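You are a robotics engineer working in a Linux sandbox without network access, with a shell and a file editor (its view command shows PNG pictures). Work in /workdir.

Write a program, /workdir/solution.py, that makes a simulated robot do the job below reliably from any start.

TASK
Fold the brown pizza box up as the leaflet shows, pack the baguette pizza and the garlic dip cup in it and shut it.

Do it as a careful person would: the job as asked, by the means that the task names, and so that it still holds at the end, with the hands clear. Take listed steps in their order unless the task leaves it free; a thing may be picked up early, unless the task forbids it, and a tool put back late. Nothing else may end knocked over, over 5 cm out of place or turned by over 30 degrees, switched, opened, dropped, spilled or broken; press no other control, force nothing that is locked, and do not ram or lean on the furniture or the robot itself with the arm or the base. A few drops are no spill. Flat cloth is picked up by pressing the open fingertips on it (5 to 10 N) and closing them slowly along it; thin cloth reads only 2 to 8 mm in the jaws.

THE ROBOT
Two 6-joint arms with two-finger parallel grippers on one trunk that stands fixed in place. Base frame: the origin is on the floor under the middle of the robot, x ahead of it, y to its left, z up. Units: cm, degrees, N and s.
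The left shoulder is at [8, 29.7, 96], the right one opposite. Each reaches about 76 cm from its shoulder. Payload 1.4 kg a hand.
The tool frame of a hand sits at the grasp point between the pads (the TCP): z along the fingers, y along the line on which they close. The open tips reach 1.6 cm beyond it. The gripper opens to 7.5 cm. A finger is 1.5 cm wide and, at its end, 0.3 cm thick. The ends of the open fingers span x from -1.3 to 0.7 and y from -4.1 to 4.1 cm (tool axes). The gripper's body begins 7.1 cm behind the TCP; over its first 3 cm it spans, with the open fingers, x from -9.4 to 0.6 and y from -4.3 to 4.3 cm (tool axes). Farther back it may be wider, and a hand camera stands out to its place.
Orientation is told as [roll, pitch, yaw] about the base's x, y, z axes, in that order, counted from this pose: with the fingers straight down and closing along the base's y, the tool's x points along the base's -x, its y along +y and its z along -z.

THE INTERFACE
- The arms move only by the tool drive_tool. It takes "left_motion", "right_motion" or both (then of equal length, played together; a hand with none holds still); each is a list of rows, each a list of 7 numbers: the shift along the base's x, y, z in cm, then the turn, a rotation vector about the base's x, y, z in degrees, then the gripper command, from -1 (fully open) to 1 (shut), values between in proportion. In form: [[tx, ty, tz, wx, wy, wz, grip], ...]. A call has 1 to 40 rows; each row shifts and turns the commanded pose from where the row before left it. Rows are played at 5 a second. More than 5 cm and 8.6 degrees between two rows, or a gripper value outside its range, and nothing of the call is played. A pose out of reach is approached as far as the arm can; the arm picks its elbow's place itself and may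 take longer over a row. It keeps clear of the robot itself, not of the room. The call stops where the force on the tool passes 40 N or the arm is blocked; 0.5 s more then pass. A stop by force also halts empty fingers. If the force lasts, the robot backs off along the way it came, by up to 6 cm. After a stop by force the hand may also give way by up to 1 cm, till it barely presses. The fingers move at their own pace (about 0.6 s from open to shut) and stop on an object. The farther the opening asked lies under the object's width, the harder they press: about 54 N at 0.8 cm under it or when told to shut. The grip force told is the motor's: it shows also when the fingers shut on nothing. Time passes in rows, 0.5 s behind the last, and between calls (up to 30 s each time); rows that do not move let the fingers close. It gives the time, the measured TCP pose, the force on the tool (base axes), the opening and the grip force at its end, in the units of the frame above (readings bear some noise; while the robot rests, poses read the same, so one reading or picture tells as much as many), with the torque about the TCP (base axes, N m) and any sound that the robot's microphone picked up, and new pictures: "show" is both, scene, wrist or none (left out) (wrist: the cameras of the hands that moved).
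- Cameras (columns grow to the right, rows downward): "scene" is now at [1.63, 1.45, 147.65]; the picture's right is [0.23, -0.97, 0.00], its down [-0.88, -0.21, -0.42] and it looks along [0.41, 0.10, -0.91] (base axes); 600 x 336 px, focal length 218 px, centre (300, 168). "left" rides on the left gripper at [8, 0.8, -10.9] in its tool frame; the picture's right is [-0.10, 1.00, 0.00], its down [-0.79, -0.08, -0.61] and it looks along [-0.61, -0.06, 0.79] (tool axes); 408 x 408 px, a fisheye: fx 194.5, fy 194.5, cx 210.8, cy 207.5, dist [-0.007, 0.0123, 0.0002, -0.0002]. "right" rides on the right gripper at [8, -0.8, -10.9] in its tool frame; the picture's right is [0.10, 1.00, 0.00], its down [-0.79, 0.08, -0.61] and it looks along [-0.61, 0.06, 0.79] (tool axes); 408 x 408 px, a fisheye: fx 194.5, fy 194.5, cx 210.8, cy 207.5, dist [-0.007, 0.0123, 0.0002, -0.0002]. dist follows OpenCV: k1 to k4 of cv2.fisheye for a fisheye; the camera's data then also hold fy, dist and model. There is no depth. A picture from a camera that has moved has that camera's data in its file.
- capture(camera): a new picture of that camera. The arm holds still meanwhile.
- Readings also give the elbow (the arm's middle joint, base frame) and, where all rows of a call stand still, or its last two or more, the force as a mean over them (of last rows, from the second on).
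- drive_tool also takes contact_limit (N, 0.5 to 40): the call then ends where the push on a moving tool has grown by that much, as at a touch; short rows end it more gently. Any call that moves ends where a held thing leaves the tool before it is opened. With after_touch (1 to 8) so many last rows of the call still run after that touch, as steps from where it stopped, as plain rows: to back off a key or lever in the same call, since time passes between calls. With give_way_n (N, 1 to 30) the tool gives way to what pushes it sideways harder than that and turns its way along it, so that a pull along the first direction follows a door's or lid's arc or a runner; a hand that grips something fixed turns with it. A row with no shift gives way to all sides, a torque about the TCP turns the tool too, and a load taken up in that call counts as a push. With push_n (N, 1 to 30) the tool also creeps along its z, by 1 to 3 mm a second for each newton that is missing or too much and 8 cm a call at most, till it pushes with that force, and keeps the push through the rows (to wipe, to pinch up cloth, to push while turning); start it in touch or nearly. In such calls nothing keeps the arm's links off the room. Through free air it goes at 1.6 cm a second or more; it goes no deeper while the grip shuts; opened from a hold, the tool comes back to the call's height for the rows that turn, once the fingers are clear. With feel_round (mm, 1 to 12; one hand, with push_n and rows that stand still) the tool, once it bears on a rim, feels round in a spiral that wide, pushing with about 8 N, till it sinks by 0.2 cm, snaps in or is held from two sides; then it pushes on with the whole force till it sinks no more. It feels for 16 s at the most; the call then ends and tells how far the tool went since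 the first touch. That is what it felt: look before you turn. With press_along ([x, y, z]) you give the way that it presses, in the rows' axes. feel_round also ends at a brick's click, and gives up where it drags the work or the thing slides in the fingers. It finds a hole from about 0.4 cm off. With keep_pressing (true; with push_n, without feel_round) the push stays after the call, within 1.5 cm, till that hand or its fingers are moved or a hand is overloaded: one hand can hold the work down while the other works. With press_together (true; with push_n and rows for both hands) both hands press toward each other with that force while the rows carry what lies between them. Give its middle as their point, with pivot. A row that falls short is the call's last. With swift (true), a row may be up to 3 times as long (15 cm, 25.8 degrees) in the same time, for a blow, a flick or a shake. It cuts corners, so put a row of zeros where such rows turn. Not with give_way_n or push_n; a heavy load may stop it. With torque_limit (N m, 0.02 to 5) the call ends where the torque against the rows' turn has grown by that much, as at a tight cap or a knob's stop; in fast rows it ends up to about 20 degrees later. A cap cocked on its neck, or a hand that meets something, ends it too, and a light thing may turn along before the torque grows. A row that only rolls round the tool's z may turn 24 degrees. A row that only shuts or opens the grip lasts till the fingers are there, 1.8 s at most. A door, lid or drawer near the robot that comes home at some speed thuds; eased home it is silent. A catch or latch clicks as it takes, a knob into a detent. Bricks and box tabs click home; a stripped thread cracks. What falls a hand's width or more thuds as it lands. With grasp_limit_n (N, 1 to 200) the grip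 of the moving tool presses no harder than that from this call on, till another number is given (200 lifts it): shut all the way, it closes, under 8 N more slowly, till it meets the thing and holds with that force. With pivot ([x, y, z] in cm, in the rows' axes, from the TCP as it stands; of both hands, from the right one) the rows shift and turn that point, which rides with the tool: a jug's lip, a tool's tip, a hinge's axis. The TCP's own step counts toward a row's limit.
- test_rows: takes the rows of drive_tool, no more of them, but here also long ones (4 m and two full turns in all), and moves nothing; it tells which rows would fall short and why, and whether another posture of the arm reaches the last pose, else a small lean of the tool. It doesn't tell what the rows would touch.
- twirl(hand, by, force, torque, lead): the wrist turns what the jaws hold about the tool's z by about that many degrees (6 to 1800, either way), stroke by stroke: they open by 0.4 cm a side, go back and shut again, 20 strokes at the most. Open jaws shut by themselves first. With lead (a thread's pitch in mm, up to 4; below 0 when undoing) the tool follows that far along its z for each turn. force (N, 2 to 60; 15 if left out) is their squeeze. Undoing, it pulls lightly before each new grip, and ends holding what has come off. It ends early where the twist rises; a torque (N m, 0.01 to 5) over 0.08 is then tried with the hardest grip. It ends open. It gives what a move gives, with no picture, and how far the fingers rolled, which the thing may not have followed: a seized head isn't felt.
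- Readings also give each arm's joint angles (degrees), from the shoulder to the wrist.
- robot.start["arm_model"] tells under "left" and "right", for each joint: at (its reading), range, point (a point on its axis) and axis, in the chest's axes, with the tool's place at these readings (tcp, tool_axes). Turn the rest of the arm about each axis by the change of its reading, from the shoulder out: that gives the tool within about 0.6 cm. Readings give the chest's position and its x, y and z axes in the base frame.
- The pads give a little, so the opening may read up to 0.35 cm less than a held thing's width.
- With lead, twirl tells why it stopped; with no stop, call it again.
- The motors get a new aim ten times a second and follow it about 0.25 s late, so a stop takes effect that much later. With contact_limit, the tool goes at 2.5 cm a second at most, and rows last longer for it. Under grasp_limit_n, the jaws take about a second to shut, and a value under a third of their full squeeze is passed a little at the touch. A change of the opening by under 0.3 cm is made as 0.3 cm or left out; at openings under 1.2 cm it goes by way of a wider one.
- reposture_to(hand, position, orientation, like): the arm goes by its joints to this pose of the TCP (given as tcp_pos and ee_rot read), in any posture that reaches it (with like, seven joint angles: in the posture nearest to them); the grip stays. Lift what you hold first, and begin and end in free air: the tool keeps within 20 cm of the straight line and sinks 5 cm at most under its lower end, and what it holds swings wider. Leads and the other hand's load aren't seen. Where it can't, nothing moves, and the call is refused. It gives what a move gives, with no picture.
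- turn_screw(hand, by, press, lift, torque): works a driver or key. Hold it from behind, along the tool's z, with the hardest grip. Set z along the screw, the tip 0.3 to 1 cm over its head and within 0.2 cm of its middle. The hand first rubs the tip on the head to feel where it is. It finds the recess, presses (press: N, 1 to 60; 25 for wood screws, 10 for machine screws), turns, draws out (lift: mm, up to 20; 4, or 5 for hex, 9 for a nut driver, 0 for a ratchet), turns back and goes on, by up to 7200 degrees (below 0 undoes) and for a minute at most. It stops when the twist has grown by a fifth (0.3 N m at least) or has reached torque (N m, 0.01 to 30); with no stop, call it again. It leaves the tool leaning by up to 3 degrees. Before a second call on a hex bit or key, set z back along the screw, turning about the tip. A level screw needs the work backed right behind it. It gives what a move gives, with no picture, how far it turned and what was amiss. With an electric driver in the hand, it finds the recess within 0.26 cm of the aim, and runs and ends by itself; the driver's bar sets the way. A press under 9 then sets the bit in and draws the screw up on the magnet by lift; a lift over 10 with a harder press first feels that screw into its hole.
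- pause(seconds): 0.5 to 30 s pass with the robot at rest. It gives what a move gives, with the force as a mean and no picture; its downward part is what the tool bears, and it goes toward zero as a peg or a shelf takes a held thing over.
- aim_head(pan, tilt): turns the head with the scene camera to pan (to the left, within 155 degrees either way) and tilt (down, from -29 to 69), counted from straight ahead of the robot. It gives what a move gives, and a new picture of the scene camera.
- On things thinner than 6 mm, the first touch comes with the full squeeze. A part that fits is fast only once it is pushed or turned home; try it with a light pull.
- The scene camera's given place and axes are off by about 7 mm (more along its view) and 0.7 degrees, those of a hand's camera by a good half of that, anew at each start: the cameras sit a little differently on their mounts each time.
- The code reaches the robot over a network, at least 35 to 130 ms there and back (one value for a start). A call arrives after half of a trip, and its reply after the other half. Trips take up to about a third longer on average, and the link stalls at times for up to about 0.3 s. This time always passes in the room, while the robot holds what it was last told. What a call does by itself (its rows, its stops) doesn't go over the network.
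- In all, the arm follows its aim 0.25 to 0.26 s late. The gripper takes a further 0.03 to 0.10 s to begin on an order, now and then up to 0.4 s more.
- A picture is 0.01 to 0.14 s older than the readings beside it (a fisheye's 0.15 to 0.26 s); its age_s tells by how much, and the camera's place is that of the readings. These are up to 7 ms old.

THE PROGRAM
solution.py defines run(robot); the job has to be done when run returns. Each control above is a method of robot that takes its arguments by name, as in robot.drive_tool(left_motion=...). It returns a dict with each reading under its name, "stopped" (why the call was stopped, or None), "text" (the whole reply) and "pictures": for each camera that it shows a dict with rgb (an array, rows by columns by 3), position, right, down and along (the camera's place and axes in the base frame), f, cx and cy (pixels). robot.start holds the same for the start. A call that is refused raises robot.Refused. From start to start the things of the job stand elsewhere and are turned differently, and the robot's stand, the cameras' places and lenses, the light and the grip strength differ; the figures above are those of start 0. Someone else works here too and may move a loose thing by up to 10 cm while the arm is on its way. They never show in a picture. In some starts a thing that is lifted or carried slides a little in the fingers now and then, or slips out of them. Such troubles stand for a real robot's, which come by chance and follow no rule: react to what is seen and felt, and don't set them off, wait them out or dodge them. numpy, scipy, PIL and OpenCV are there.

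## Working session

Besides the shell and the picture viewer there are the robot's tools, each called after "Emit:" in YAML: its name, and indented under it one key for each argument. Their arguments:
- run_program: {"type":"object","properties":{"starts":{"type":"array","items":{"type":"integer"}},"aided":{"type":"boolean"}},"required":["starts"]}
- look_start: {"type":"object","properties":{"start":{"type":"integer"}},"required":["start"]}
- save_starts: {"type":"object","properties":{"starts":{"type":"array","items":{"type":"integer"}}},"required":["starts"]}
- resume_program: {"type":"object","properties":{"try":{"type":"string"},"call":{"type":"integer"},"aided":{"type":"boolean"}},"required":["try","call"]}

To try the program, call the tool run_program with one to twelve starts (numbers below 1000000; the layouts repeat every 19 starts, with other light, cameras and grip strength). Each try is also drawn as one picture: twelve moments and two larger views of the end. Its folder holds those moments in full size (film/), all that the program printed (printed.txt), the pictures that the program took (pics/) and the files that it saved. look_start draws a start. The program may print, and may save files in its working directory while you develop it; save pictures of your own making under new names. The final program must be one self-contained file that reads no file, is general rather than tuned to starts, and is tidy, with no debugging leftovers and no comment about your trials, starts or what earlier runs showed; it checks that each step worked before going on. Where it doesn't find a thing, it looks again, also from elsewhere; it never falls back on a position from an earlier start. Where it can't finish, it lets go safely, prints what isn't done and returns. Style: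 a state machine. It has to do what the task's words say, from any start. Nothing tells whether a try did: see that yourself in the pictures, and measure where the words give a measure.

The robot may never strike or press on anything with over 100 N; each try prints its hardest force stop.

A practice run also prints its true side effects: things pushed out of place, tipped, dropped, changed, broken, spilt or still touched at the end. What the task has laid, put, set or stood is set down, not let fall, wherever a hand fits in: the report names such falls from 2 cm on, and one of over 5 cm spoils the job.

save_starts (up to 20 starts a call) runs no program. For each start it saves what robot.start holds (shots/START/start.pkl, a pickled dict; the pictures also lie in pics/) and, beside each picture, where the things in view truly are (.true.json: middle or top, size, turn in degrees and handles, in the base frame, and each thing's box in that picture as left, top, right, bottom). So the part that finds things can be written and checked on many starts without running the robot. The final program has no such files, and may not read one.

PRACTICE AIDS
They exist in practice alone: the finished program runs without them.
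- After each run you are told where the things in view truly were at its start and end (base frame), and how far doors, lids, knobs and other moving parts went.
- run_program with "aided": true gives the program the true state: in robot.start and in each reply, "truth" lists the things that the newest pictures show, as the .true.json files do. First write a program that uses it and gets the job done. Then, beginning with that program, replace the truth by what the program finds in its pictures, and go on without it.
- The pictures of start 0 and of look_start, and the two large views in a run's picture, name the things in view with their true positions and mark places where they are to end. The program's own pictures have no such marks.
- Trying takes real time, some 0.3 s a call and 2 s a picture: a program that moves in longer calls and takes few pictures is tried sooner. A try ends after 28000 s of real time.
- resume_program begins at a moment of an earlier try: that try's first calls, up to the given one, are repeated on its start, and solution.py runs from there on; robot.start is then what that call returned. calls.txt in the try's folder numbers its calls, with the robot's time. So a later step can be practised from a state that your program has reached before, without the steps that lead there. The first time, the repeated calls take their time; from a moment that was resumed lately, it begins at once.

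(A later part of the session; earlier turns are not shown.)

View /workdir/view/a.png

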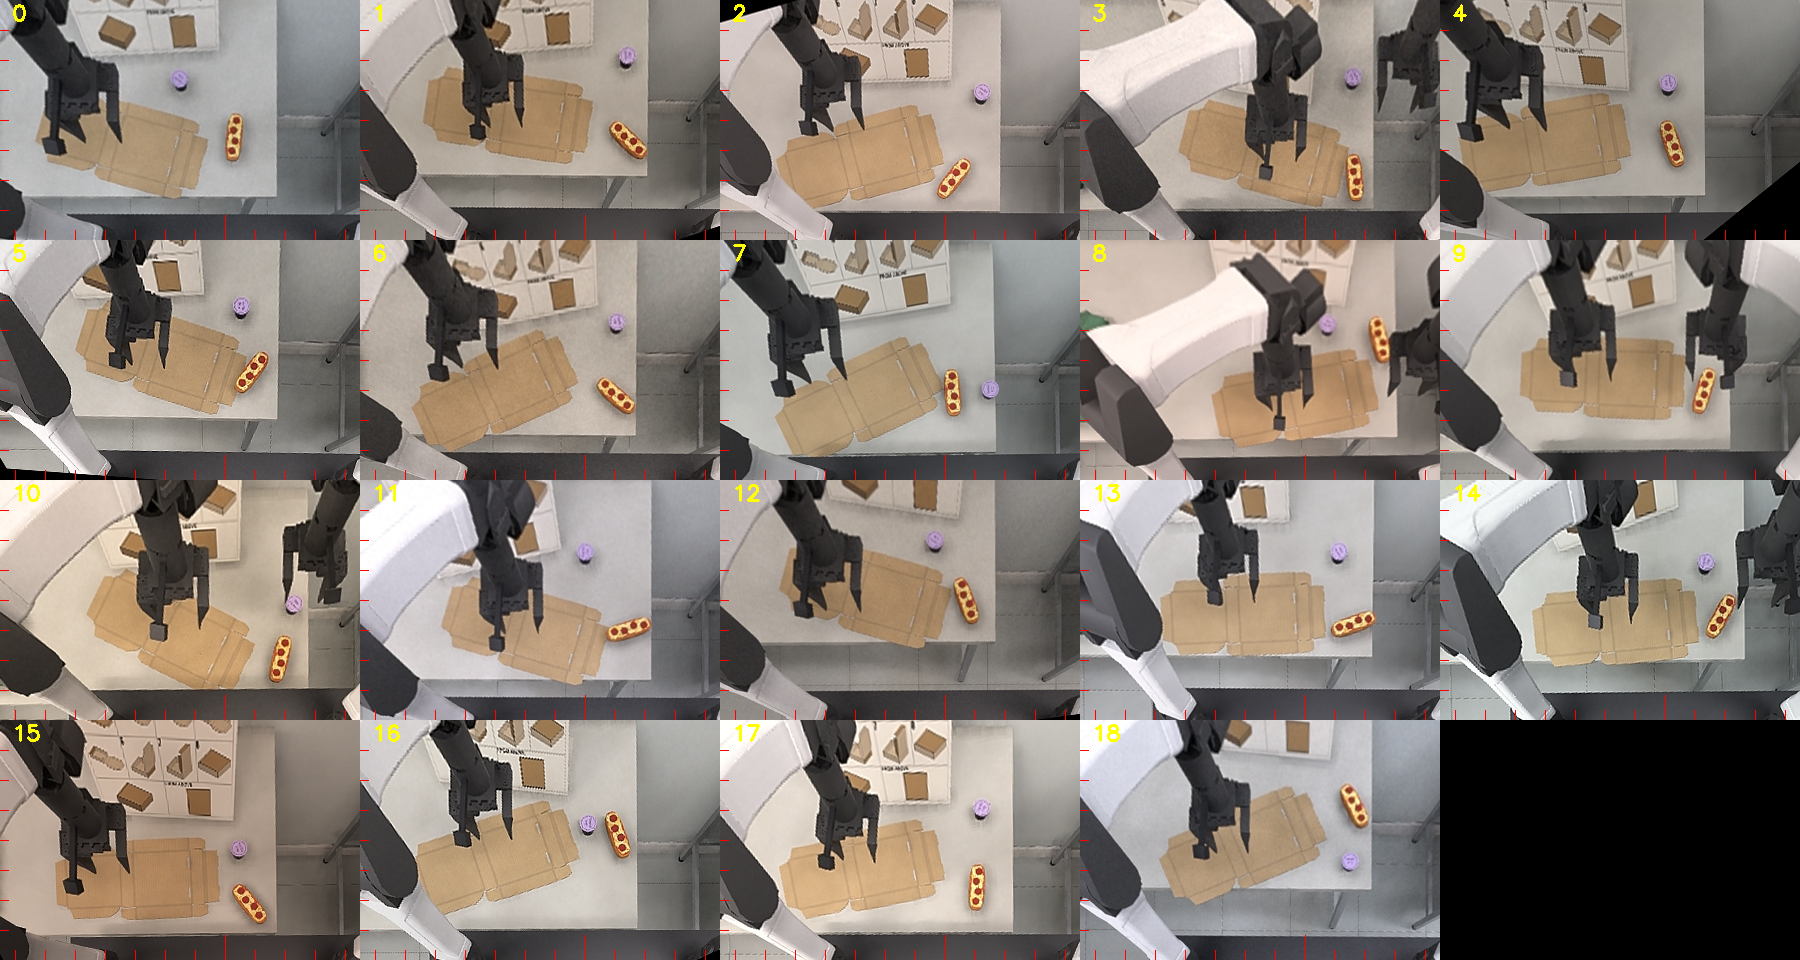

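```bash
cd /workdir; cat > dev.py <<'E'
import numpy as np, cv2, time, pickle
from scipy.spatial.transform import Rotation as Rot
R0=np.diag([-1.,1,-1])
def rpy2R(r): return Rot.from_euler('xyz',r,degrees=True).as_matrix()@R0
def R2rpy(R): return Rot.from_matrix(R@R0.T).as_euler('xyz',degrees=True)
def rv(a,d): return Rot.from_rotvec(np.array(a,float)/np.linalg.norm(a)*d,degrees=True).as_matrix()
f2=lambda a,n=2: ' '.join(f'{x:.{n}f}' for x in np.ravel(a))
class D:
    def __init__(s,robot):
        s.robot=robot; s.r=robot.start; s.log=[]; s.n=0
        s.cmd={h:[np.array(s.r[h+'_tcp_pos']),rpy2R(s.r[h+'_ee_rot']),1-2*s.r[h+'_gripper_width']/7.5] for h in('left','right')}
        for h in s.cmd: s.cmd[h][2]=float(np.clip(s.cmd[h][2],-1,1))
        s.T={}; s.truth(s.r)
    def truth(s,r):
        t=r.get('truth') or []
        if isinstance(t,dict): t=t['things']
        s.seen={a['name'].replace('brown pizza box ',''):a for a in t}; s.T.update(s.seen)
    def rows(s,h,way,v=3,w=7):
        out=[]
        for p,R,g in way:
            c=s.cmd[h]; p=c[0] if p is None else np.array(p,float); R=c[1] if R is None else R; g=c[2] if g is None else g
            d=p-c[0]; a=Rot.from_matrix(R@c[1].T).as_rotvec(degrees=True)
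            n=int(max(np.linalg.norm(d)/v,np.linalg.norm(a)/w)-1e-6)+1
            out+=[[*(d/n),*(a/n),g]]*n; s.cmd[h]=[p,R,g]
        return out
    def play(s,rows,show=None,tag='',**k):
        n=max(len(x) for x in rows.values())
        for h in rows: rows[h]=rows[h]+[[0]*6+[s.cmd[h][2]]]*(n-len(rows[h]))
        for i in range(0,n,40):
            a={h+'_motion':[[float(y) for y in x] for x in rows[h][i:i+40]] for h in rows}
            if show and i+40>=n: a['show']=show
            s.r=r=s.robot.drive_tool(**a,**k); s.n+=1
            if r['stopped']: break
        s.report(rows,tag,show)
        return r
    def report(s,hs,tag,show):
        r=s.r; s.log.append({k:v for k,v in r.items() if k!='pictures'}|{'cmd':{h:list(c) for h,c in s.cmd.items()},'n':s.n})
        o=f'#{s.n} {tag}'
        for h in hs:
            e=np.array(r[h+'_tcp_pos'])-s.cmd[h][0]; a=Rot.from_matrix(rpy2R(r[h+'_ee_rot'])@s.cmd[h][1].T).as_rotvec(degrees=True)
            o+=f" {h[0]} p {f2(r[h+'_tcp_pos'])} e {f2(e)} a {f2(a,1)} F {f2(r.get(h+'_mean force',r[h+'_force']),1)} w {r[h+'_gripper_width']:.2f}"
        if r['stopped']: o+=' STOP '+str(r['stopped'])
        for l in r['text'].split('\n'):
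            if 'sound' in l or 'heard' in l: o+=' | '+l
        if show:
            s.truth(r); o+=' | '+', '.join(f"{n} {a['now']:.0f}" for n,a in s.seen.items() if abs(a.get('now',0))>.5)
            b=s.seen.get('brown pizza box')
            if b: o+=f" box {f2(b['centre'],1)} {b['yaw']} t{b['tilt']}"
        print(o)
    def go(s,h,p=None,R=None,g=None,v=3,w=7,wait=0,**k):
        rows=s.rows(h,[(p,R,g)],v,w); rows+=[[0]*6+[s.cmd[h][2]]]*wait
        return s.play({h:rows},**k)
    def path(s,h,way,v=3,w=7,**k): return s.play({h:s.rows(h,way,v,w)},**k)
    def box(s):
        b=s.T['brown pizza box']; Rb=rv([0,0,1],b['yaw']); c=np.array([*b['centre'][:2],74.])
        return (lambda u,v,z: c+Rb@[u,v,z]),Rb
    def save(s): pickle.dump(s.log,open('log.pkl','wb'))
E
cat > mk.sh <<'E'
#!/bin/bash
cat dev.py $1 > solution.py
E
chmod +x mk.sh
cat > e1.py <<'E'
def run(robot):
    d=D(robot); B,Rb=d.box()
    d.go('right',[40,-12,100],rpy2R([0,0,0]),-1)
    d.go('left',[42,12,97],rpy2R([0,0,0]),-1)
    d.go('right',[40,-4,92],rpy2R([0,0,90]),-1)
    d.go('right',[40,-4,92],rv([1,0,0],25)@rpy2R([0,0,90]),-1,show='both')
    d.go('left',[40,6,92],g=-1,show='both'); robot.capture(camera='right'); d.n+=1
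    d.go('left',[40,6,92],g=1,wait=3,show='both'); robot.capture(camera='right'); d.n+=1
    d.go('left',[40,9,92],rpy2R([0,0,90]),g=0,wait=3,show='both'); robot.capture(camera='right'); d.n+=1
    d.go('right',[35,-20,100],rpy2R([0,0,0]))
    d.go('left',B(0,0,6),Rb@rpy2R([0,0,0]),g=1,show='wrist')
    for z in (3,2.5,2.2,2.0,1.8,1.6,1.4,1.2,.9,.6,.3,0,.6,1.2,1.8,2.4,3):
        d.go('left',B(0,0,z),wait=3,tag=f'z{z}',show='wrist' if z in(3,0) else None)
    d.save()
E
./mk.sh e1.py
```

```text
(no output)
```

Emit:
run_program:
  starts: [9]
  aided: true

```text
start 9: the program ran to its end; ended at 44 s after 29 calls; force stops 0; side effects: none; picture: runs/003_start9/film.png
truly, at the start (base frame, cm): brown pizza box middle [43.5, 11.6, 74.1], turned -3.0 degrees; baguette pizza middle [38.4, -13.2, 75.3], turned -17.0 degrees; brown pizza box inside top [43.5, 11.7, 74.3], turned -3.0 degrees; garlic dip cup middle [60.5, -10.7, 75.4], turned 27.0 degrees; brown pizza box left front ear middle [31.8, 0.2, 74.1], turned to -0.0 degrees (shut 90.0, open 0.0); brown pizza box inner wall middle [42.8, -5.1, 74.1], turned to 0.0 degrees (shut 90.0, open 0.0); brown pizza box wall top middle [42.9, -2.6, 74.1], turned to 0.0 degrees (shut 90.0, open 0.0); brown pizza box left side middle [32.3, 12.1, 74.1], turned to 0.0 degrees (shut 90.0, open 0.0); brown pizza box front wall middle [43.0, -0.1, 74.1], turned to -0.0 degrees (shut 90.0, open 0.0); brown pizza box left back ear middle [32.9, 23.7, 74.1], turned to 0.0 degrees (shut 90.0, open 0.0); brown pizza box back wall middle [44.1, 23.3, 74.1], turned to -0.0 degrees (shut 90.0, open 0.0); brown pizza box left lid wing middle [34.4, 35.2, 74.1], turned to 0.0 degrees (shut 90.0, open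 0.0); brown pizza box right front ear middle [54.2, -0.9, 74.1], turned to -0.0 degrees (shut 90.0, open 0.0); brown pizza box lid middle [44.6, 34.5, 74.1], turned to 0.0 degrees (shut 90.0, open 0.0); brown pizza box right side middle [54.7, 11.0, 74.1], turned to 0.0 degrees (shut 90.0, open 0.0); brown pizza box right back ear middle [55.3, 22.7, 74.1], turned to 0.0 degrees (shut 90.0, open 0.0)
truly, at the end (base frame, cm): brown pizza box middle [43.5, 11.6, 74.2], turned -3.0 degrees; baguette pizza middle [38.4, -13.2, 75.3], turned -17.0 degrees; brown pizza box inside top [43.5, 11.7, 74.3], turned -3.0 degrees; garlic dip cup middle [60.5, -10.7, 75.4], turned 27.0 degrees; brown pizza box back wall middle [44.1, 23.3, 74.2], turned to 0.0 degrees (shut 90.0, open 0.0); brown pizza box right side middle [54.7, 11.0, 74.2], turned to 0.0 degrees (shut 90.0, open 0.0); brown pizza box left side middle [32.3, 12.1, 74.2], turned to 0.0 degrees (shut 90.0, open 0.0); brown pizza box front wall middle [43.0, -0.1, 74.1], turned to -0.0 degrees (shut 90.0, open 0.0); brown pizza box right back ear middle [55.3, 22.7, 74.2], turned to 0.0 degrees (shut 90.0, open 0.0); brown pizza box wall top middle [42.9, -2.6, 74.1], turned to 0.0 degrees (shut 90.0, open 0.0); brown pizza box left back ear middle [32.9, 23.7, 74.2], turned to 0.0 degrees (shut 90.0, open 0.0); brown pizza box right front ear middle [54.2, -0.9, 74.2], turned to -0.0 degrees (shut 90.0, open 0.0); brown pizza box left front ear middle [31.8, 0.2, 74.1], turned to -0.0 degrees (shut 90.0, open 0.0); brown pizza box inner wall middle [42.8, -5.1, 74.1], turned to 0.0 degrees (shut 90.0, open 0.0); brown pizza box lid middle [44.6, 34.5, 74.2], turned to -0.0 degrees (shut 90.0, open 0.0); brown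 pizza box right lid wing middle [54.9, 34.3, 74.2], turned to 0.0 degrees (shut 90.0, open 0.0)
truly, parts that move: brown pizza box left front ear turns from 90 (shut) to 0 (open) degrees: -0 at the start, -0 to -0 on the way, -0 at the end; brown pizza box inner wall turns from 90 (shut) to 0 (open) degrees: 0 at the start, 0 to 0 on the way, 0 at the end; brown pizza box wall top turns from 90 (shut) to 0 (open) degrees: 0 at the start, 0 to 0 on the way, 0 at the end; brown pizza box left side turns from 90 (shut) to 0 (open) degrees: 0 at the start, 0 to 0 on the way, 0 at the end; brown pizza box front wall turns from 90 (shut) to 0 (open) degrees: -0 at the start, -0 to -0 on the way, -0 at the end; brown pizza box left back ear turns from 90 (shut) to 0 (open) degrees: 0 at the start, 0 to 0 on the way, 0 at the end; brown pizza box back wall turns from 90 (shut) to 0 (open) degrees: -0 at the start, -0 to -0 on the way, 0 at the end; brown pizza box left lid wing turns from 90 (shut) to 0 (open) degrees: 0 at the start, 0 to 0 on the way, 0 at the end
#1  r p 39.08 -11.55 99.19 e -0.92 0.45 -0.81 a 0.5 -1.3 0.0 F 2.4 1.4 0.2 w 7.50
#2  l p 43.43 11.10 96.75 e 1.43 -0.90 -0.25 a -2.0 -4.3 -0.1 F -3.4 2.4 -1.3 w 7.50
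#3  r p 38.89 -4.15 91.25 e -1.11 -0.15 -0.75 a 0.2 -0.0 -3.3 F 1.2 0.8 -0.1 w 7.50
#4  r p 38.84 -3.98 91.31 e -1.16 0.02 -0.69 a 0.2 1.7 -2.6 F 3.4 2.6 0.7 w 7.50 |  box 43.5 11.6 74.1 -3.0 t0
#5  l p 39.88 6.17 92.65 e -0.12 0.17 0.65 a -0.3 -0.3 0.3 F 0.6 1.6 0.5 w 7.48 |  box 43.5 11.6 74.1 -3.0 t0
#7  l p 39.74 5.86 92.19 e -0.26 -0.14 0.19 a 0.0 -0.2 0.0 F 0.4 -0.2 0.3 w 0.00 |  box 43.5 11.6 74.1 -3.0 t0
#9  l p 38.49 8.96 92.27 e -1.51 -0.04 0.27 a -0.0 1.9 -4.5 F -3.5 0.6 1.2 w 3.81 |  box 43.5 11.6 74.1 -3.0 t0
#11  r p 33.73 -19.92 99.17 e -1.27 0.08 -0.83 a 0.3 0.1 -2.5 F 0.6 0.2 -0.9 w 7.50
#12  l p 43.53 11.73 80.11 e 0.03 0.13 0.11 a -0.0 -0.1 0.4 F -3.4 1.1 1.1 w 0.00 |  box 43.5 11.6 74.1 -3.0 t0
#13 z3 l p 43.79 11.69 77.08 e 0.29 0.09 0.08 a -0.0 -0.1 0.2 F -1.5 0.7 0.1 w 0.00 |  box 43.5 11.6 74.1 -3.0 t0
#14 z2.5 l p 43.78 11.68 76.63 e 0.28 0.08 0.13 a -0.0 -0.1 0.2 F -0.5 0.3 0.3 w 0.00
#15 z2.2 l p 43.69 11.69 76.35 e 0.19 0.09 0.15 a -0.0 -0.1 0.2 F 0.6 -0.6 -0.0 w 0.00
#16 z2.0 l p 43.68 11.67 76.21 e 0.18 0.07 0.21 a -0.0 -0.1 0.2 F -0.4 0.4 0.5 w 0.00
#17 z1.8 l p 43.74 11.64 76.08 e 0.24 0.04 0.28 a -0.0 -0.2 0.2 F 0.1 0.0 0.5 w 0.00
#18 z1.6 l p 43.75 11.64 75.95 e 0.25 0.04 0.35 a -0.0 -0.2 0.1 F -1.1 0.5 1.4 w 0.00
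#19 z1.4 l p 43.77 11.60 75.93 e 0.27 0.00 0.53 a -0.1 -0.3 0.1 F 0.9 0.0 2.3 w 0.00
#20 z1.2 l p 43.78 11.60 75.91 e 0.28 0.00 0.71 a -0.1 -0.3 0.1 F -0.2 0.2 2.8 w 0.00
#21 z0.9 l p 43.80 11.57 75.88 e 0.30 -0.03 0.98 a -0.1 -0.3 0.1 F -0.4 0.4 4.1 w 0.00
#22 z0.6 l p 43.81 11.56 75.85 e 0.31 -0.04 1.25 a -0.1 -0.4 0.1 F 0.5 0.1 4.8 w 0.00
#23 z0.3 l p 43.82 11.56 75.83 e 0.32 -0.04 1.53 a -0.1 -0.4 0.1 F 1.2 -0.1 6.4 w 0.00
#24 z0 l p 43.81 11.60 75.82 e 0.31 0.00 1.82 a -0.1 -0.4 0.2 F 1.1 0.1 7.5 w 0.00 |  box 43.5 11.6 74.1 -3.0 t0
#25 z0.6 l p 43.81 11.59 75.87 e 0.31 -0.01 1.27 a -0.1 -0.4 0.1 F 0.7 -0.2 5.1 w 0.00
#26 z1.2 l p 43.80 11.63 75.93 e 0.30 0.03 0.73 a -0.1 -0.4 0.2 F 1.6 -0.5 3.0 w 0.00
#27 z1.8 l p 43.76 11.66 75.96 e 0.26 0.06 0.16 a -0.1 -0.3 0.2 F 1.1 -0.2 1.2 w 0.00
#28 z2.4 l p 43.48 11.71 76.17 e -0.02 0.11 -0.23 a 0.2 0.4 0.1 F -0.4 0.5 -0.4 w 0.00
#29 z3 l p 43.46 11.78 76.60 e -0.04 0.18 -0.40 a 0.2 0.4 0.2 F 0.4 -0.2 -0.8 w 0.00 |  box 43.5 11.6 74.2 -3.0 t0
```

```bash
cd /workdir; ls runs; ls runs/*9/ runs/*9/pics; head -12 runs/*9/printed.txt
```

```text
002_start0
003_start9
runs/003_start9/:
calls.txt
film
film.png
log.pkl
pics
printed.txt
solution.py

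runs/003_start9/pics:
000_left.json
000_left.png
000_right.json
000_right.png
000_scene.json
000_scene.png
005_right.json
005_right.png
005_scene.json
005_scene.png
006_left.json
006_left.png
006_scene.json
006_scene.png
007_right.json
007_right.png
008_left.json
008_left.png
008_scene.json
008_scene.png
009_right.json
009_right.png
010_left.json
010_left.png
010_scene.json
010_scene.png
011_right.json
011_right.png
013_left.json
013_left.png
015_left.json
015_left.png
028_left.json
028_left.png
035_left.json
035_left.png
#1  r p 39.08 -11.55 99.19 e -0.92 0.45 -0.81 a 0.5 -1.3 0.0 F 2.4 1.4 0.2 w 7.50
#2  l p 43.43 11.10 96.75 e 1.43 -0.90 -0.25 a -2.0 -4.3 -0.1 F -3.4 2.4 -1.3 w 7.50
#3  r p 38.89 -4.15 91.25 e -1.11 -0.15 -0.75 a 0.2 -0.0 -3.3 F 1.2 0.8 -0.1 w 7.50
#4  r p 38.84 -3.98 91.31 e -1.16 0.02 -0.69 a 0.2 1.7 -2.6 F 3.4 2.6 0.7 w 7.50 |  box 43.5 11.6 74.1 -3.0 t0
#5  l p 39.88 6.17 92.65 e -0.12 0.17 0.65 a -0.3 -0.3 0.3 F 0.6 1.6 0.5 w 7.48 |  box 43.5 11.6 74.1 -3.0 t0
#7  l p 39.74 5.86 92.19 e -0.26 -0.14 0.19 a 0.0 -0.2 0.0 F 0.4 -0.2 0.3 w 0.00 |  box 43.5 11.6 74.1 -3.0 t0
#9  l p 38.49 8.96 92.27 e -1.51 -0.04 0.27 a -0.0 1.9 -4.5 F -3.5 0.6 1.2 w 3.81 |  box 43.5 11.6 74.1 -3.0 t0
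#11  r p 33.73 -19.92 99.17 e -1.27 0.08 -0.83 a 0.3 0.1 -2.5 F 0.6 0.2 -0.9 w 7.50
#12  l p 43.53 11.73 80.11 e 0.03 0.13 0.11 a -0.0 -0.1 0.4 F -3.4 1.1 1.1 w 0.00 |  box 43.5 11.6 74.1 -3.0 t0
#13 z3 l p 43.79 11.69 77.08 e 0.29 0.09 0.08 a -0.0 -0.1 0.2 F -1.5 0.7 0.1 w 0.00 |  box 43.5 11.6 74.1 -3.0 t0
#14 z2.5 l p 43.78 11.68 76.63 e 0.28 0.08 0.13 a -0.0 -0.1 0.2 F -0.5 0.3 0.3 w 0.00
#15 z2.2 l p 43.69 11.69 76.35 e 0.19 0.09 0.15 a -0.0 -0.1 0.2 F 0.6 -0.6 -0.0 w 0.00
```

```bash
cd /workdir; python3 - <<'E'
import cv2,numpy as np
P='runs/003_start9/pics/'
f=lambda n,s=1.6: cv2.resize(cv2.rotate(cv2.imread(P+n+'.png'),cv2.ROTATE_180),None,fx=s,fy=s,interpolation=cv2.INTER_CUBIC)
cv2.imwrite('view/a.png',np.vstack([np.hstack([f('007_right'),f('009_right')]),np.hstack([f('011_right'),f('028_left')])]))
E
```

```text
(no output)
```

View /workdir/view/a.png

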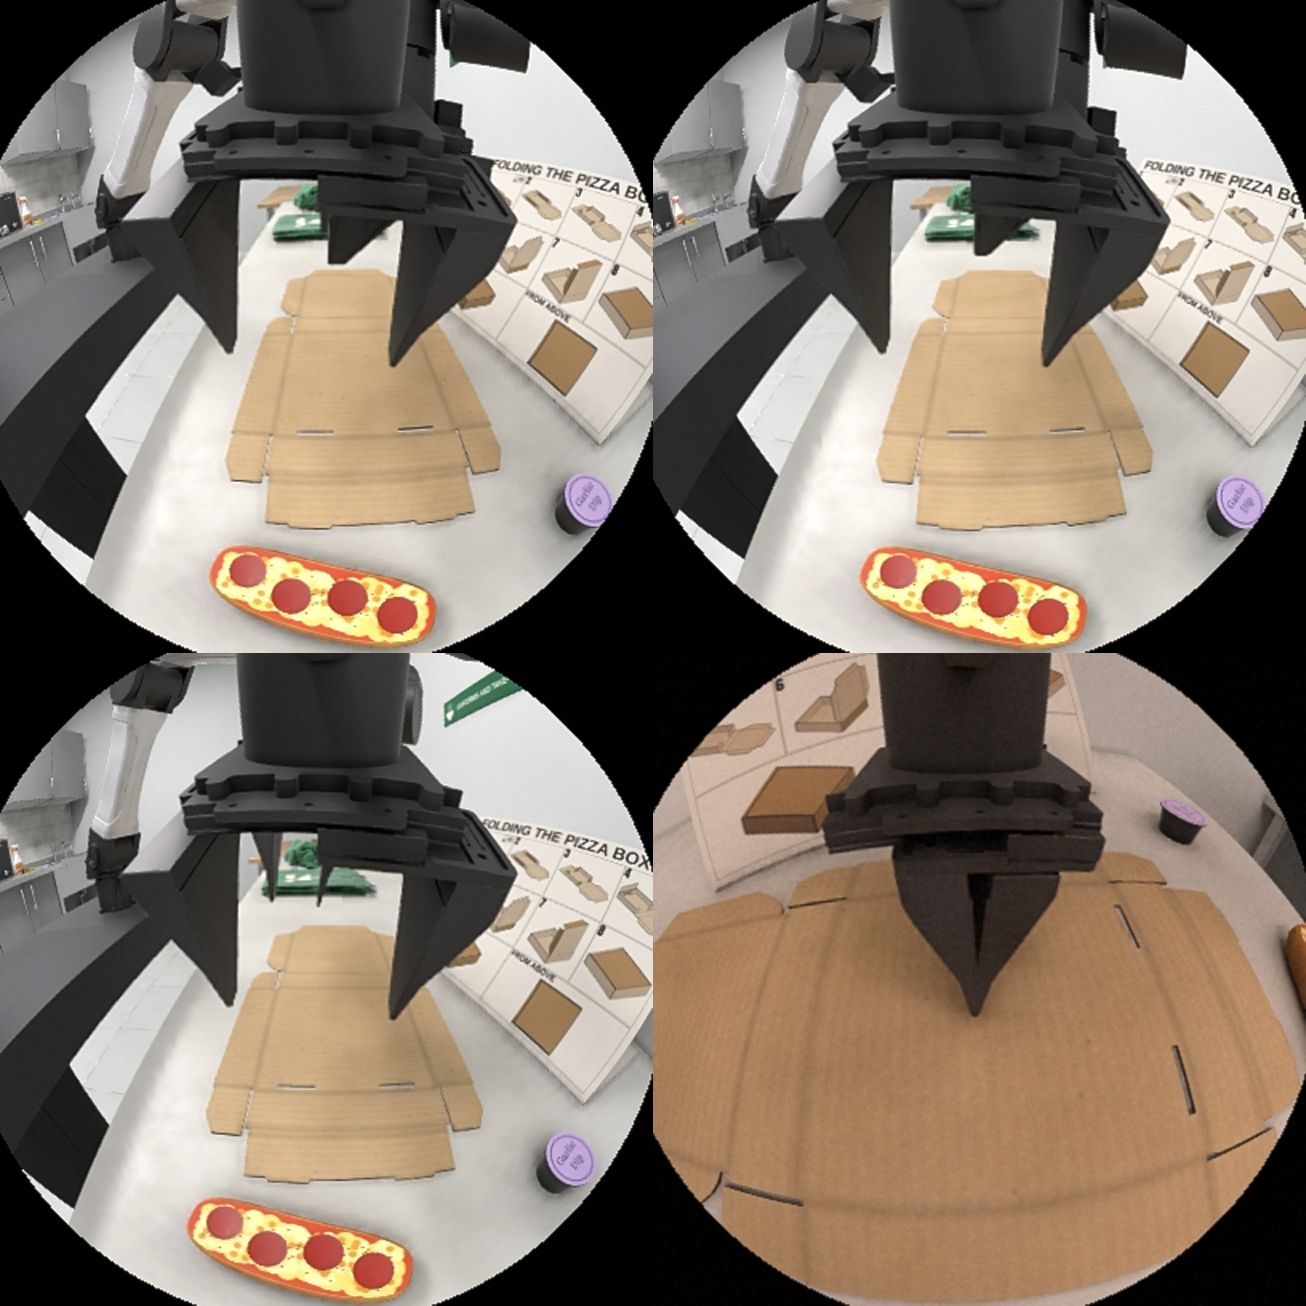

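```bash
cd /workdir; cat > e2.py <<'E'
def run(robot):
    d=D(robot); B,Rb=d.box()
    d.go('right',[40,-12,98],rpy2R([0,0,0]),-1)
    d.go('left',[42,12,97],rpy2R([0,0,0]),-1)
    d.go('right',[40,-4,86],rv([1,0,0],50)@rpy2R([0,0,90]),-1,wait=3)
    d.go('left',[38.5,4,80],g=1,wait=3); robot.capture(camera='right'); d.n+=1
    d.go('left',[40,3,80],rpy2R([0,0,90]),g=0,wait=3); robot.capture(camera='right'); d.n+=1
    d.go('left',[40,12,88],rpy2R([0,0,0]),g=0)
    RL=Rb@rv([1,0,0],-25)@rpy2R([0,0,-90])
    d.go('left',B(-3,8,6),RL,g=-1,wait=2)
    d.go('left',B(-3,8,-0.8),v=1,wait=2,show='wrist')
    def RR(t): return Rb@rv([0,1,0],-t)@rpy2R([0,0,90])
    def tcp(u,v,z,R,w=7.5): # inner corner of the outer finger's tip
        s=np.sign((Rb.T@R)[0,1])
        return B(u,v,z)-R@[0,-s*w/2,1.6]
    R=RR(30)
    d.go('right',tcp(-15,-4,6,R),R,g=-1,wait=2)
    d.go('right',tcp(-15,-4,-.3,R),v=1,wait=2,show='wrist')
    for u,z in((-14,-.3),(-13,-.3),(-12.3,-.3),(-12.2,.4),(-12,1),(-11.6,1.6),(-11,2.2),(-10,2.7)):
        d.go('right',tcp(u,-4,z,R),v=.4,wait=1,show='wrist',tag=f'{u} {z}')
    R=RR(0)
    for u,z in((-9.3,2.7),(-12,2.7),(-8,2.7),(-12,2.7),(-7,2.7),(-12,2.7),(-6,2.4),(-12,2.4)):
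        d.go('right',tcp(u,-4,z,R),R,v=1,wait=2,show='wrist',tag=f'{u} {z}')
    robot.pause(seconds=10); d.n+=1
    d.go('right',None,wait=1,show='wrist')
    d.save()
E
./mk.sh e2.py; cat > sheet.py <<'E'
import sys,glob,cv2,numpy as np,os
# sheet.py run cols scale pattern...   (run: number or 'last')
run=sorted(glob.glob('runs/*'))[-1] if sys.argv[1]=='last' else glob.glob(f'runs/{int(sys.argv[1]):03d}_*')[0]
cols=int(sys.argv[2]); s=float(sys.argv[3]); fs=[]
for p in sys.argv[4:]:
    if ':' in p:
        cam,a,b,*st=p.split(':'); g=[f for f in sorted(glob.glob(f'{run}/pics/*{cam}.png')) if int(a)<=int(os.path.basename(f).split('_')[0])<=int(b)]
        fs+=g[::int(st[0]) if st else 1]
    else: fs+=sorted(glob.glob(f'{run}/{p}'))
ims=[]
for f in fs:
    im=cv2.imread(f)
    if im.shape[:2]==(408,408): im=cv2.rotate(im,cv2.ROTATE_180)[70:]
    g=np.percentile(im,95); im=np.clip(im*(215/max(g,1)),0,255).astype(np.uint8)
    im=cv2.resize(im,None,fx=s,fy=s,interpolation=cv2.INTER_CUBIC); cv2.putText(im,os.path.basename(f)[:-4],(4,16),0,.55,(0,255,255),2); ims.append(im)
H=max(i.shape[0] for i in ims);W=max(i.shape[1] for i in ims)
ims=[np.pad(i,((0,H-i.shape[0]),(0,W-i.shape[1]),(0,0))) for i in ims]
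while len(ims)%cols: ims.append(ims[0]*0)
cv2.imwrite('view/a.png',np.vstack([np.hstack(ims[i:i+cols]) for i in range(0,len(ims),cols)])); print(run,len(fs))
E
```

```text
(no output)
```

Emit:
run_program:
  starts: [9]
  aided: true

```text
start 9: the program ran to its end; ended at 62 s after 30 calls; force stops 0; side effects: pizza box is still touched; picture: runs/004_start9/film.png
truly, at the start (base frame, cm): brown pizza box middle [43.5, 11.6, 74.1], turned -3.0 degrees; baguette pizza middle [38.4, -13.2, 75.3], turned -17.0 degrees; brown pizza box inside top [43.5, 11.7, 74.3], turned -3.0 degrees; garlic dip cup middle [60.5, -10.7, 75.4], turned 27.0 degrees; brown pizza box left front ear middle [31.8, 0.2, 74.1], turned to -0.0 degrees (shut 90.0, open 0.0); brown pizza box inner wall middle [42.8, -5.1, 74.1], turned to 0.0 degrees (shut 90.0, open 0.0); brown pizza box wall top middle [42.9, -2.6, 74.1], turned to 0.0 degrees (shut 90.0, open 0.0); brown pizza box left side middle [32.3, 12.1, 74.1], turned to 0.0 degrees (shut 90.0, open 0.0); brown pizza box front wall middle [43.0, -0.1, 74.1], turned to -0.0 degrees (shut 90.0, open 0.0); brown pizza box left back ear middle [32.9, 23.7, 74.1], turned to 0.0 degrees (shut 90.0, open 0.0); brown pizza box back wall middle [44.1, 23.3, 74.1], turned to -0.0 degrees (shut 90.0, open 0.0); brown pizza box left lid wing middle [34.4, 35.2, 74.1], turned to 0.0 degrees (shut 90.0, open 0.0); brown pizza box right front ear middle [54.2, -0.9, 74.1], turned to -0.0 degrees (shut 90.0, open 0.0); brown pizza box lid middle [44.6, 34.5, 74.1], turned to 0.0 degrees (shut 90.0, open 0.0); brown pizza box right side middle [54.7, 11.0, 74.1], turned to 0.0 degrees (shut 90.0, open 0.0); brown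 pizza box right back ear middle [55.3, 22.7, 74.1], turned to 0.0 degrees (shut 90.0, open 0.0)
truly, at the end (base frame, cm): brown pizza box middle [45.9, 11.8, 74.1], turned -1.0 degrees; baguette pizza middle [38.4, -13.2, 75.3], turned -17.0 degrees; brown pizza box inside top [45.9, 12.0, 74.3], turned -1.0 degrees; garlic dip cup middle [60.5, -10.7, 75.4], turned 27.0 degrees; brown pizza box back wall middle [46.0, 23.6, 74.2], turned to 0.0 degrees (shut 90.0, open 0.0); brown pizza box left side middle [34.7, 12.0, 74.2], turned to 0.0 degrees (shut 90.0, open 0.0); brown pizza box left front ear middle [34.5, 0.0, 74.2], turned to -0.0 degrees (shut 90.0, open 0.0); brown pizza box left back ear middle [34.8, 23.6, 74.2], turned to 0.0 degrees (shut 90.0, open 0.0); brown pizza box right back ear middle [57.2, 23.4, 74.2], turned to 0.0 degrees (shut 90.0, open 0.0); brown pizza box lid middle [46.2, 34.8, 74.2], turned to -0.0 degrees (shut 90.0, open 0.0); brown pizza box left lid wing middle [35.9, 35.2, 74.2], turned to 0.0 degrees (shut 90.0, open 0.0); brown pizza box right side middle [57.1, 11.7, 74.2], turned to 0.0 degrees (shut 90.0, open 0.0); brown pizza box front wall middle [45.7, 0.1, 74.2], turned to 0.0 degrees (shut 90.0, open 0.0); brown pizza box wall top middle [45.7, -2.4, 74.2], turned to 0.0 degrees (shut 90.0, open 0.0); brown pizza box right lid wing middle [56.4, 34.9, 74.2], turned to -0.0 degrees (shut 90.0, open 0.0); brown pizza box inner wall middle [45.7, -4.8, 74.2], turned to 0.0 degrees (shut 90.0, open 0.0)
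truly, parts that move: brown pizza box left front ear turns from 90 (shut) to 0 (open) degrees: -0 at the start, -0 to -0 on the way, -0 at the end; brown pizza box inner wall turns from 90 (shut) to 0 (open) degrees: 0 at the start, 0 to 0 on the way, 0 at the end; brown pizza box wall top turns from 90 (shut) to 0 (open) degrees: 0 at the start, 0 to 0 on the way, 0 at the end; brown pizza box left side turns from 90 (shut) to 0 (open) degrees: 0 at the start, 0 to 0 on the way, 0 at the end; brown pizza box front wall turns from 90 (shut) to 0 (open) degrees: -0 at the start, -0 to -0 on the way, 0 at the end; brown pizza box left back ear turns from 90 (shut) to 0 (open) degrees: 0 at the start, 0 to 0 on the way, 0 at the end; brown pizza box back wall turns from 90 (shut) to 0 (open) degrees: -0 at the start, -0 to -0 on the way, 0 at the end; brown pizza box left lid wing turns from 90 (shut) to 0 (open) degrees: 0 at the start, 0 to 0 on the way, 0 at the end
7 e 0.12 0.06 -0.13 a 0.0 0.2 -5.2 F 1.8 -0.8 0.2 w 3.81
#9  l p 41.18 19.71 80.33 e 0.26 -0.04 0.33 a 0.0 -2.6 -4.9 F 0.6 0.0 0.6 w 7.50
#10  l p 41.25 19.72 76.21 e 0.33 -0.03 3.01 a -0.5 -2.8 -4.7 F -6.3 2.4 18.4 w 7.44 |  box 43.5 11.6 74.1 -3.0 t0
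#11  r p 30.75 8.23 83.41 e -0.01 -0.03 0.15 a 0.2 -0.1 0.4 F -0.8 -2.6 -0.2 w 7.50
#12  r p 31.09 8.57 79.34 e 0.33 0.31 2.38 a 1.0 -2.8 -1.1 F -3.0 -3.1 6.8 w 7.50 |  box 43.7 11.6 74.1 -3.0 t0
#13 -14 -0.3 r p 31.54 8.58 79.11 e -0.21 0.37 2.15 a 0.9 -2.7 -0.8 F -4.3 -3.7 6.0 w 7.50 |  box 44.2 11.6 74.1 -3.0 t0
#14 -13 -0.3 r p 31.89 8.45 79.17 e -0.86 0.29 2.21 a 0.2 -2.4 -0.3 F -7.1 -5.4 6.8 w 7.48 |  box 44.6 11.6 74.1 -3.0 t0
#15 -12.3 -0.3 r p 32.20 8.37 79.26 e -1.25 0.25 2.30 a -0.5 -2.0 -0.1 F -8.4 -6.5 6.5 w 7.48 |  box 44.9 11.8 74.1 -2.0 t0
#16 -12.2 0.4 r p 32.23 8.30 79.36 e -1.32 0.18 1.70 a -0.8 -1.7 0.3 F -7.4 -3.8 6.4 w 7.48 |  box 44.9 11.8 74.1 -2.0 t0
#17 -12 1 r p 32.29 8.23 79.47 e -1.46 0.12 1.21 a -1.0 -0.9 0.9 F -7.8 -3.0 5.1 w 7.48 |  box 44.9 11.8 74.1 -2.0 t0
#18 -11.6 1.6 r p 32.29 8.09 79.66 e -1.86 0.01 0.80 a -1.6 0.6 1.7 F -8.7 -5.3 3.6 w 7.46 |  box 45.0 11.8 74.1 -2.0 t0
#19 -11 2.2 r p 32.30 7.91 79.90 e -2.45 -0.14 0.44 a -2.5 2.2 2.4 F -7.8 -3.3 2.8 w 7.44 |  box 45.0 11.8 74.1 -2.0 t0
#20 -10 2.7 r p 32.90 7.68 80.09 e -2.85 -0.32 0.13 a -3.1 3.3 3.0 F -9.0 -3.0 1.2 w 7.44 |  box 45.5 11.8 74.1 -1.0 t0
#21 -9.3 2.7 r p 32.31 7.55 80.75 e -5.44 -0.35 2.45 a -4.7 -17.5 4.6 F -10.9 -0.7 8.7 w 7.39 |  box 45.8 11.9 74.1 -1.0 t0
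#22 -12 2.7 r p 32.15 8.11 80.16 e -2.90 0.07 1.86 a -2.1 -20.5 2.1 F -4.6 0.3 3.5 w 7.46 |  box 45.8 11.9 74.1 -1.0 t0
#23 -8 2.7 r p 32.38 7.63 80.66 e -6.67 -0.20 2.36 a -4.1 -17.6 4.2 F -12.4 -4.3 6.2 w 7.41 |  box 45.8 11.9 74.1 -1.0 t0
#24 -12 2.7 r p 32.03 8.48 79.81 e -3.02 0.44 1.51 a -0.8 -22.1 0.7 F -1.7 1.3 2.3 w 7.48 |  box 45.8 11.9 74.1 -1.0 t0
#25 -7 2.7 r p 32.35 7.72 80.57 e -7.70 -0.06 2.27 a -4.1 -17.9 3.9 F -12.5 -5.0 5.5 w 7.41 |  box 45.9 11.9 74.1 -1.0 t0
#26 -12 2.7 r p 31.05 7.86 79.11 e -4.00 -0.18 0.81 a -1.9 -21.6 0.1 F 0.8 0.8 -0.7 w 7.50 |  box 45.9 11.9 74.1 -1.0 t0
#27 -6 2.4 r p 32.34 7.48 79.71 e -8.70 -0.24 1.71 a -4.7 -17.2 4.4 F -12.2 -4.7 4.1 w 7.41 |  box 45.9 11.9 74.1 -1.0 t0
#28 -12 2.4 r p 30.19 8.26 78.94 e -4.86 0.22 0.94 a -1.5 -21.7 0.1 F 0.6 2.4 -0.3 w 7.50 |  box 45.9 11.9 74.1 -1.0 t0
#30  r p 30.18 8.25 78.95 e -4.87 0.21 0.95 a -1.5 -21.8 0.1 F 0.5 1.0 -0.1 w 7.50 |  box 45.9 11.8 74.1 -1.0 t0
```

```bash
cd /workdir; head -10 runs/004*/printed.txt; python3 sheet.py last 4 1 right:1:100
```

```text
#1  r p 39.82 -11.90 97.99 e -0.18 0.10 -0.01 a -0.1 -0.3 0.1 F -4.0 -1.6 -1.9 w 7.50
#2  l p 43.57 11.11 96.75 e 1.57 -0.89 -0.25 a -2.0 -4.4 0.0 F -4.2 2.2 -1.6 w 7.50
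#3  r p 40.01 -4.02 86.23 e 0.01 -0.02 0.23 a -0.1 0.0 -0.4 F -0.3 0.6 0.4 w 7.50
#4  l p 38.48 3.96 80.43 e -0.02 -0.04 0.43 a -0.2 -0.1 -0.1 F 0.4 -0.2 0.1 w 0.00
#6  l p 36.96 4.42 79.58 e -3.04 1.42 -0.42 a 2.6 5.7 -11.7 F -7.6 5.5 1.4 w 3.81
#8  l p 40.12 12.06 87.87 e 0.12 0.06 -0.13 a 0.0 0.2 -5.2 F 1.8 -0.8 0.2 w 3.81
#9  l p 41.18 19.71 80.33 e 0.26 -0.04 0.33 a 0.0 -2.6 -4.9 F 0.6 0.0 0.6 w 7.50
#10  l p 41.25 19.72 76.21 e 0.33 -0.03 3.01 a -0.5 -2.8 -4.7 F -6.3 2.4 18.4 w 7.44 |  box 43.5 11.6 74.1 -3.0 t0
#11  r p 30.75 8.23 83.41 e -0.01 -0.03 0.15 a 0.2 -0.1 0.4 F -0.8 -2.6 -0.2 w 7.50
#12  r p 31.09 8.57 79.34 e 0.33 0.31 2.38 a 1.0 -2.8 -1.1 F -3.0 -3.1 6.8 w 7.50 |  box 43.7 11.6 74.1 -3.0 t0
runs/004_start9 20
```

View /workdir/view/a.png

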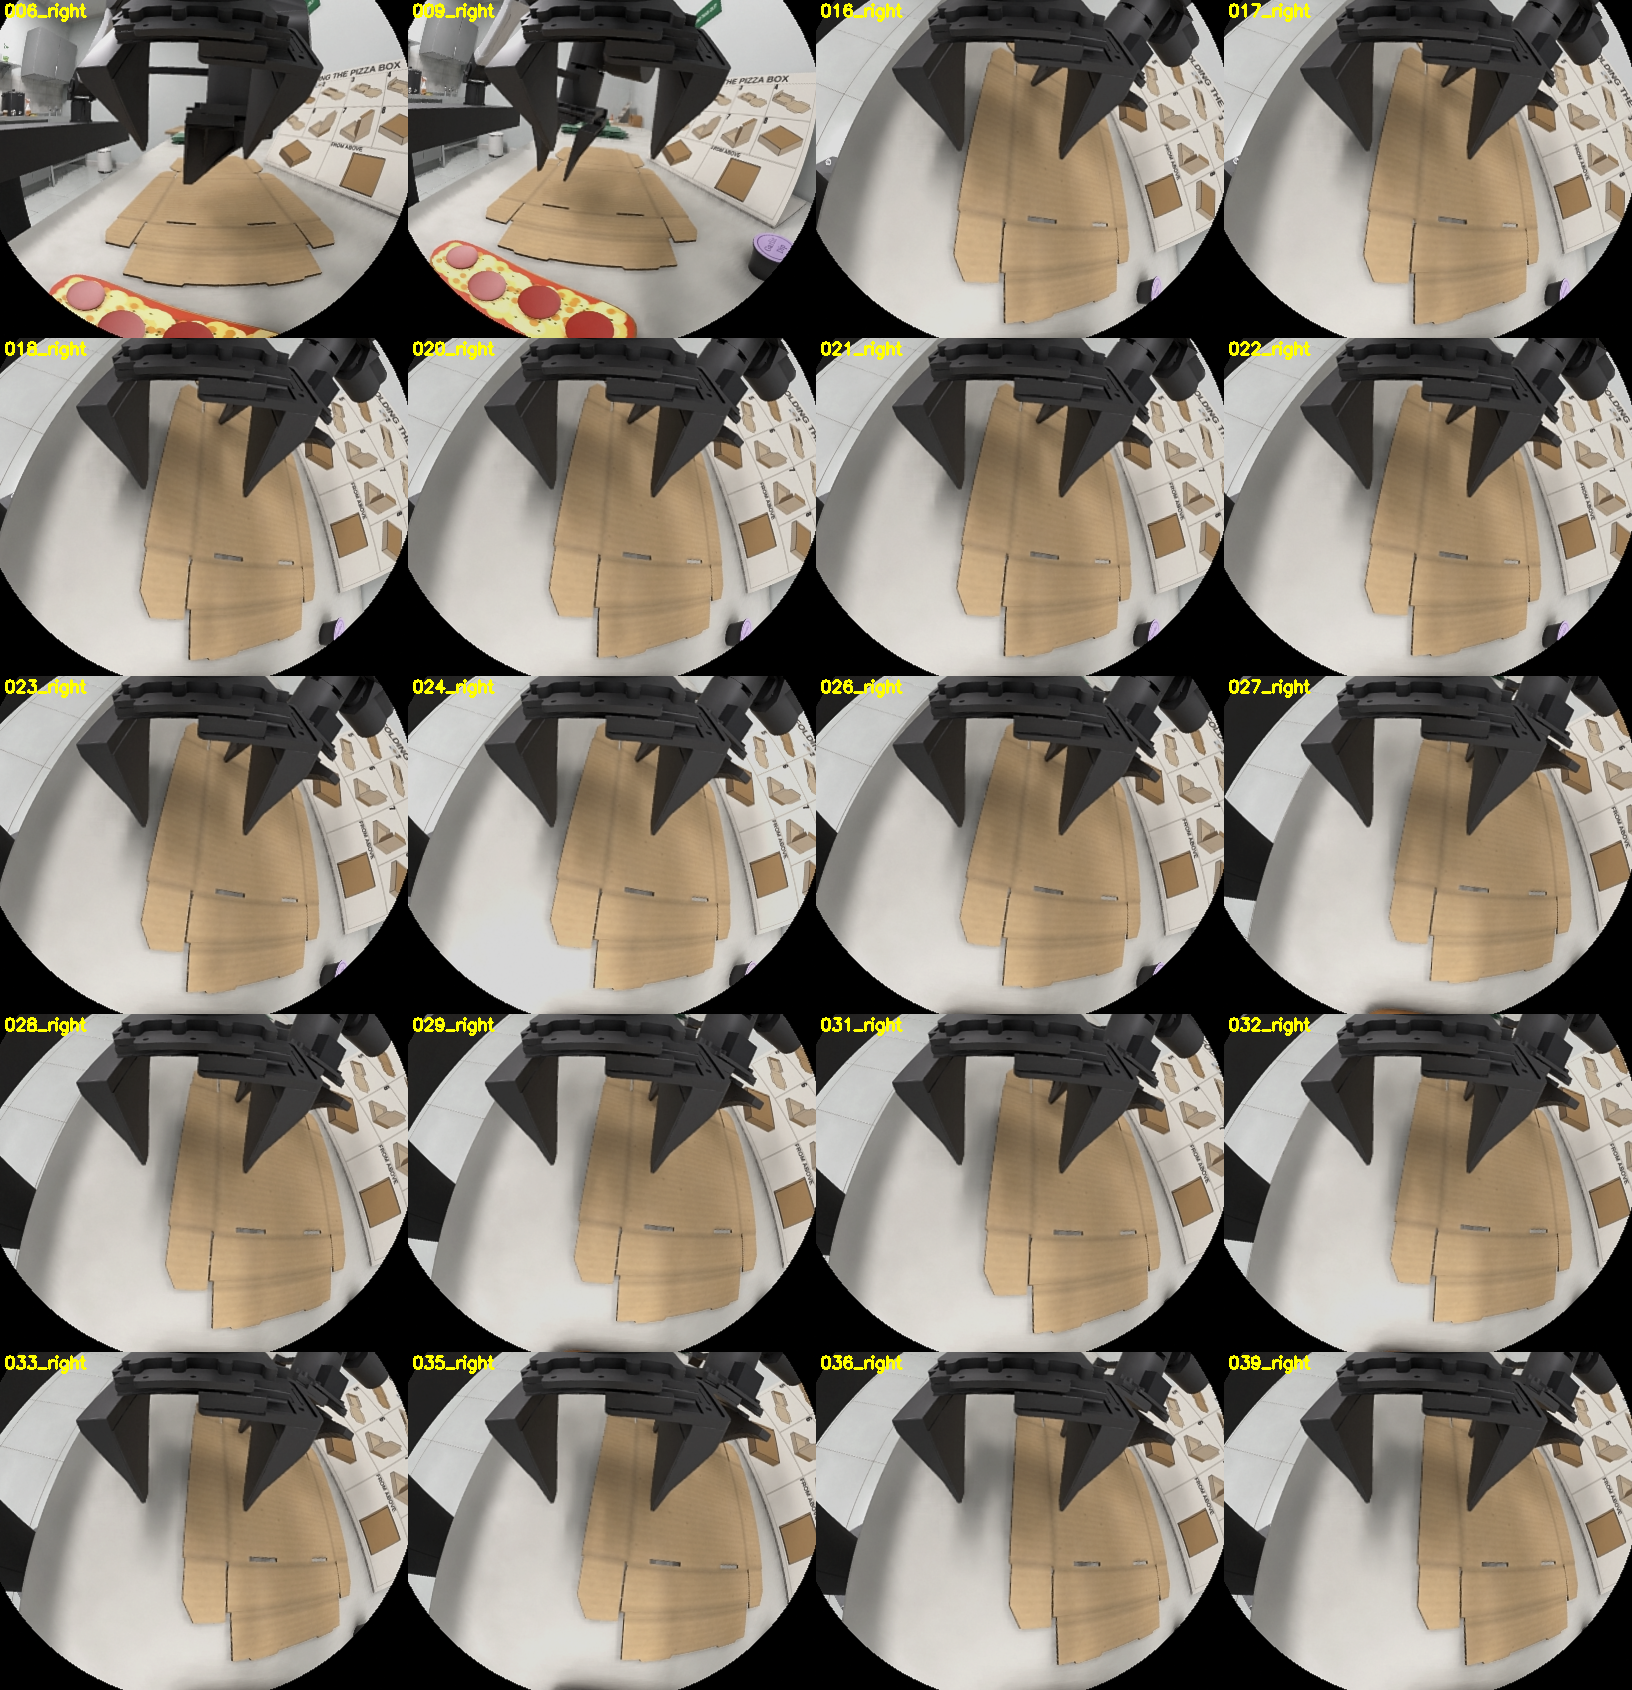

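```bash
cd /workdir
cat > e3.py <<'E'
def run(robot):
    d=D(robot)
    d.go('right',[40,-14,98],rpy2R([0,0,0]),-1)
    d.go('left',[42,20,97],rpy2R([0,0,0]),-1)
    d.go('right',[40,-12,88],rv([1,0,0],52)@rpy2R([0,0,90]),-1,wait=3)
    for p,r,g in (([38,3,82],[0,0,0],1),([38,8,78],[0,0,0],1),([40,8,80],[0,0,90],-1),([40,8,80],[0,0,90],1),([40,12,80],[0,0,-60],-1),([36,14,78],[0,0,0],-1)):
        d.go('left',p,rpy2R(r),g=g,wait=4,show='scene'); robot.capture(camera='right'); d.n+=1
    d.save()
E
./mk.sh e3.py
```

```text
(no output)
```

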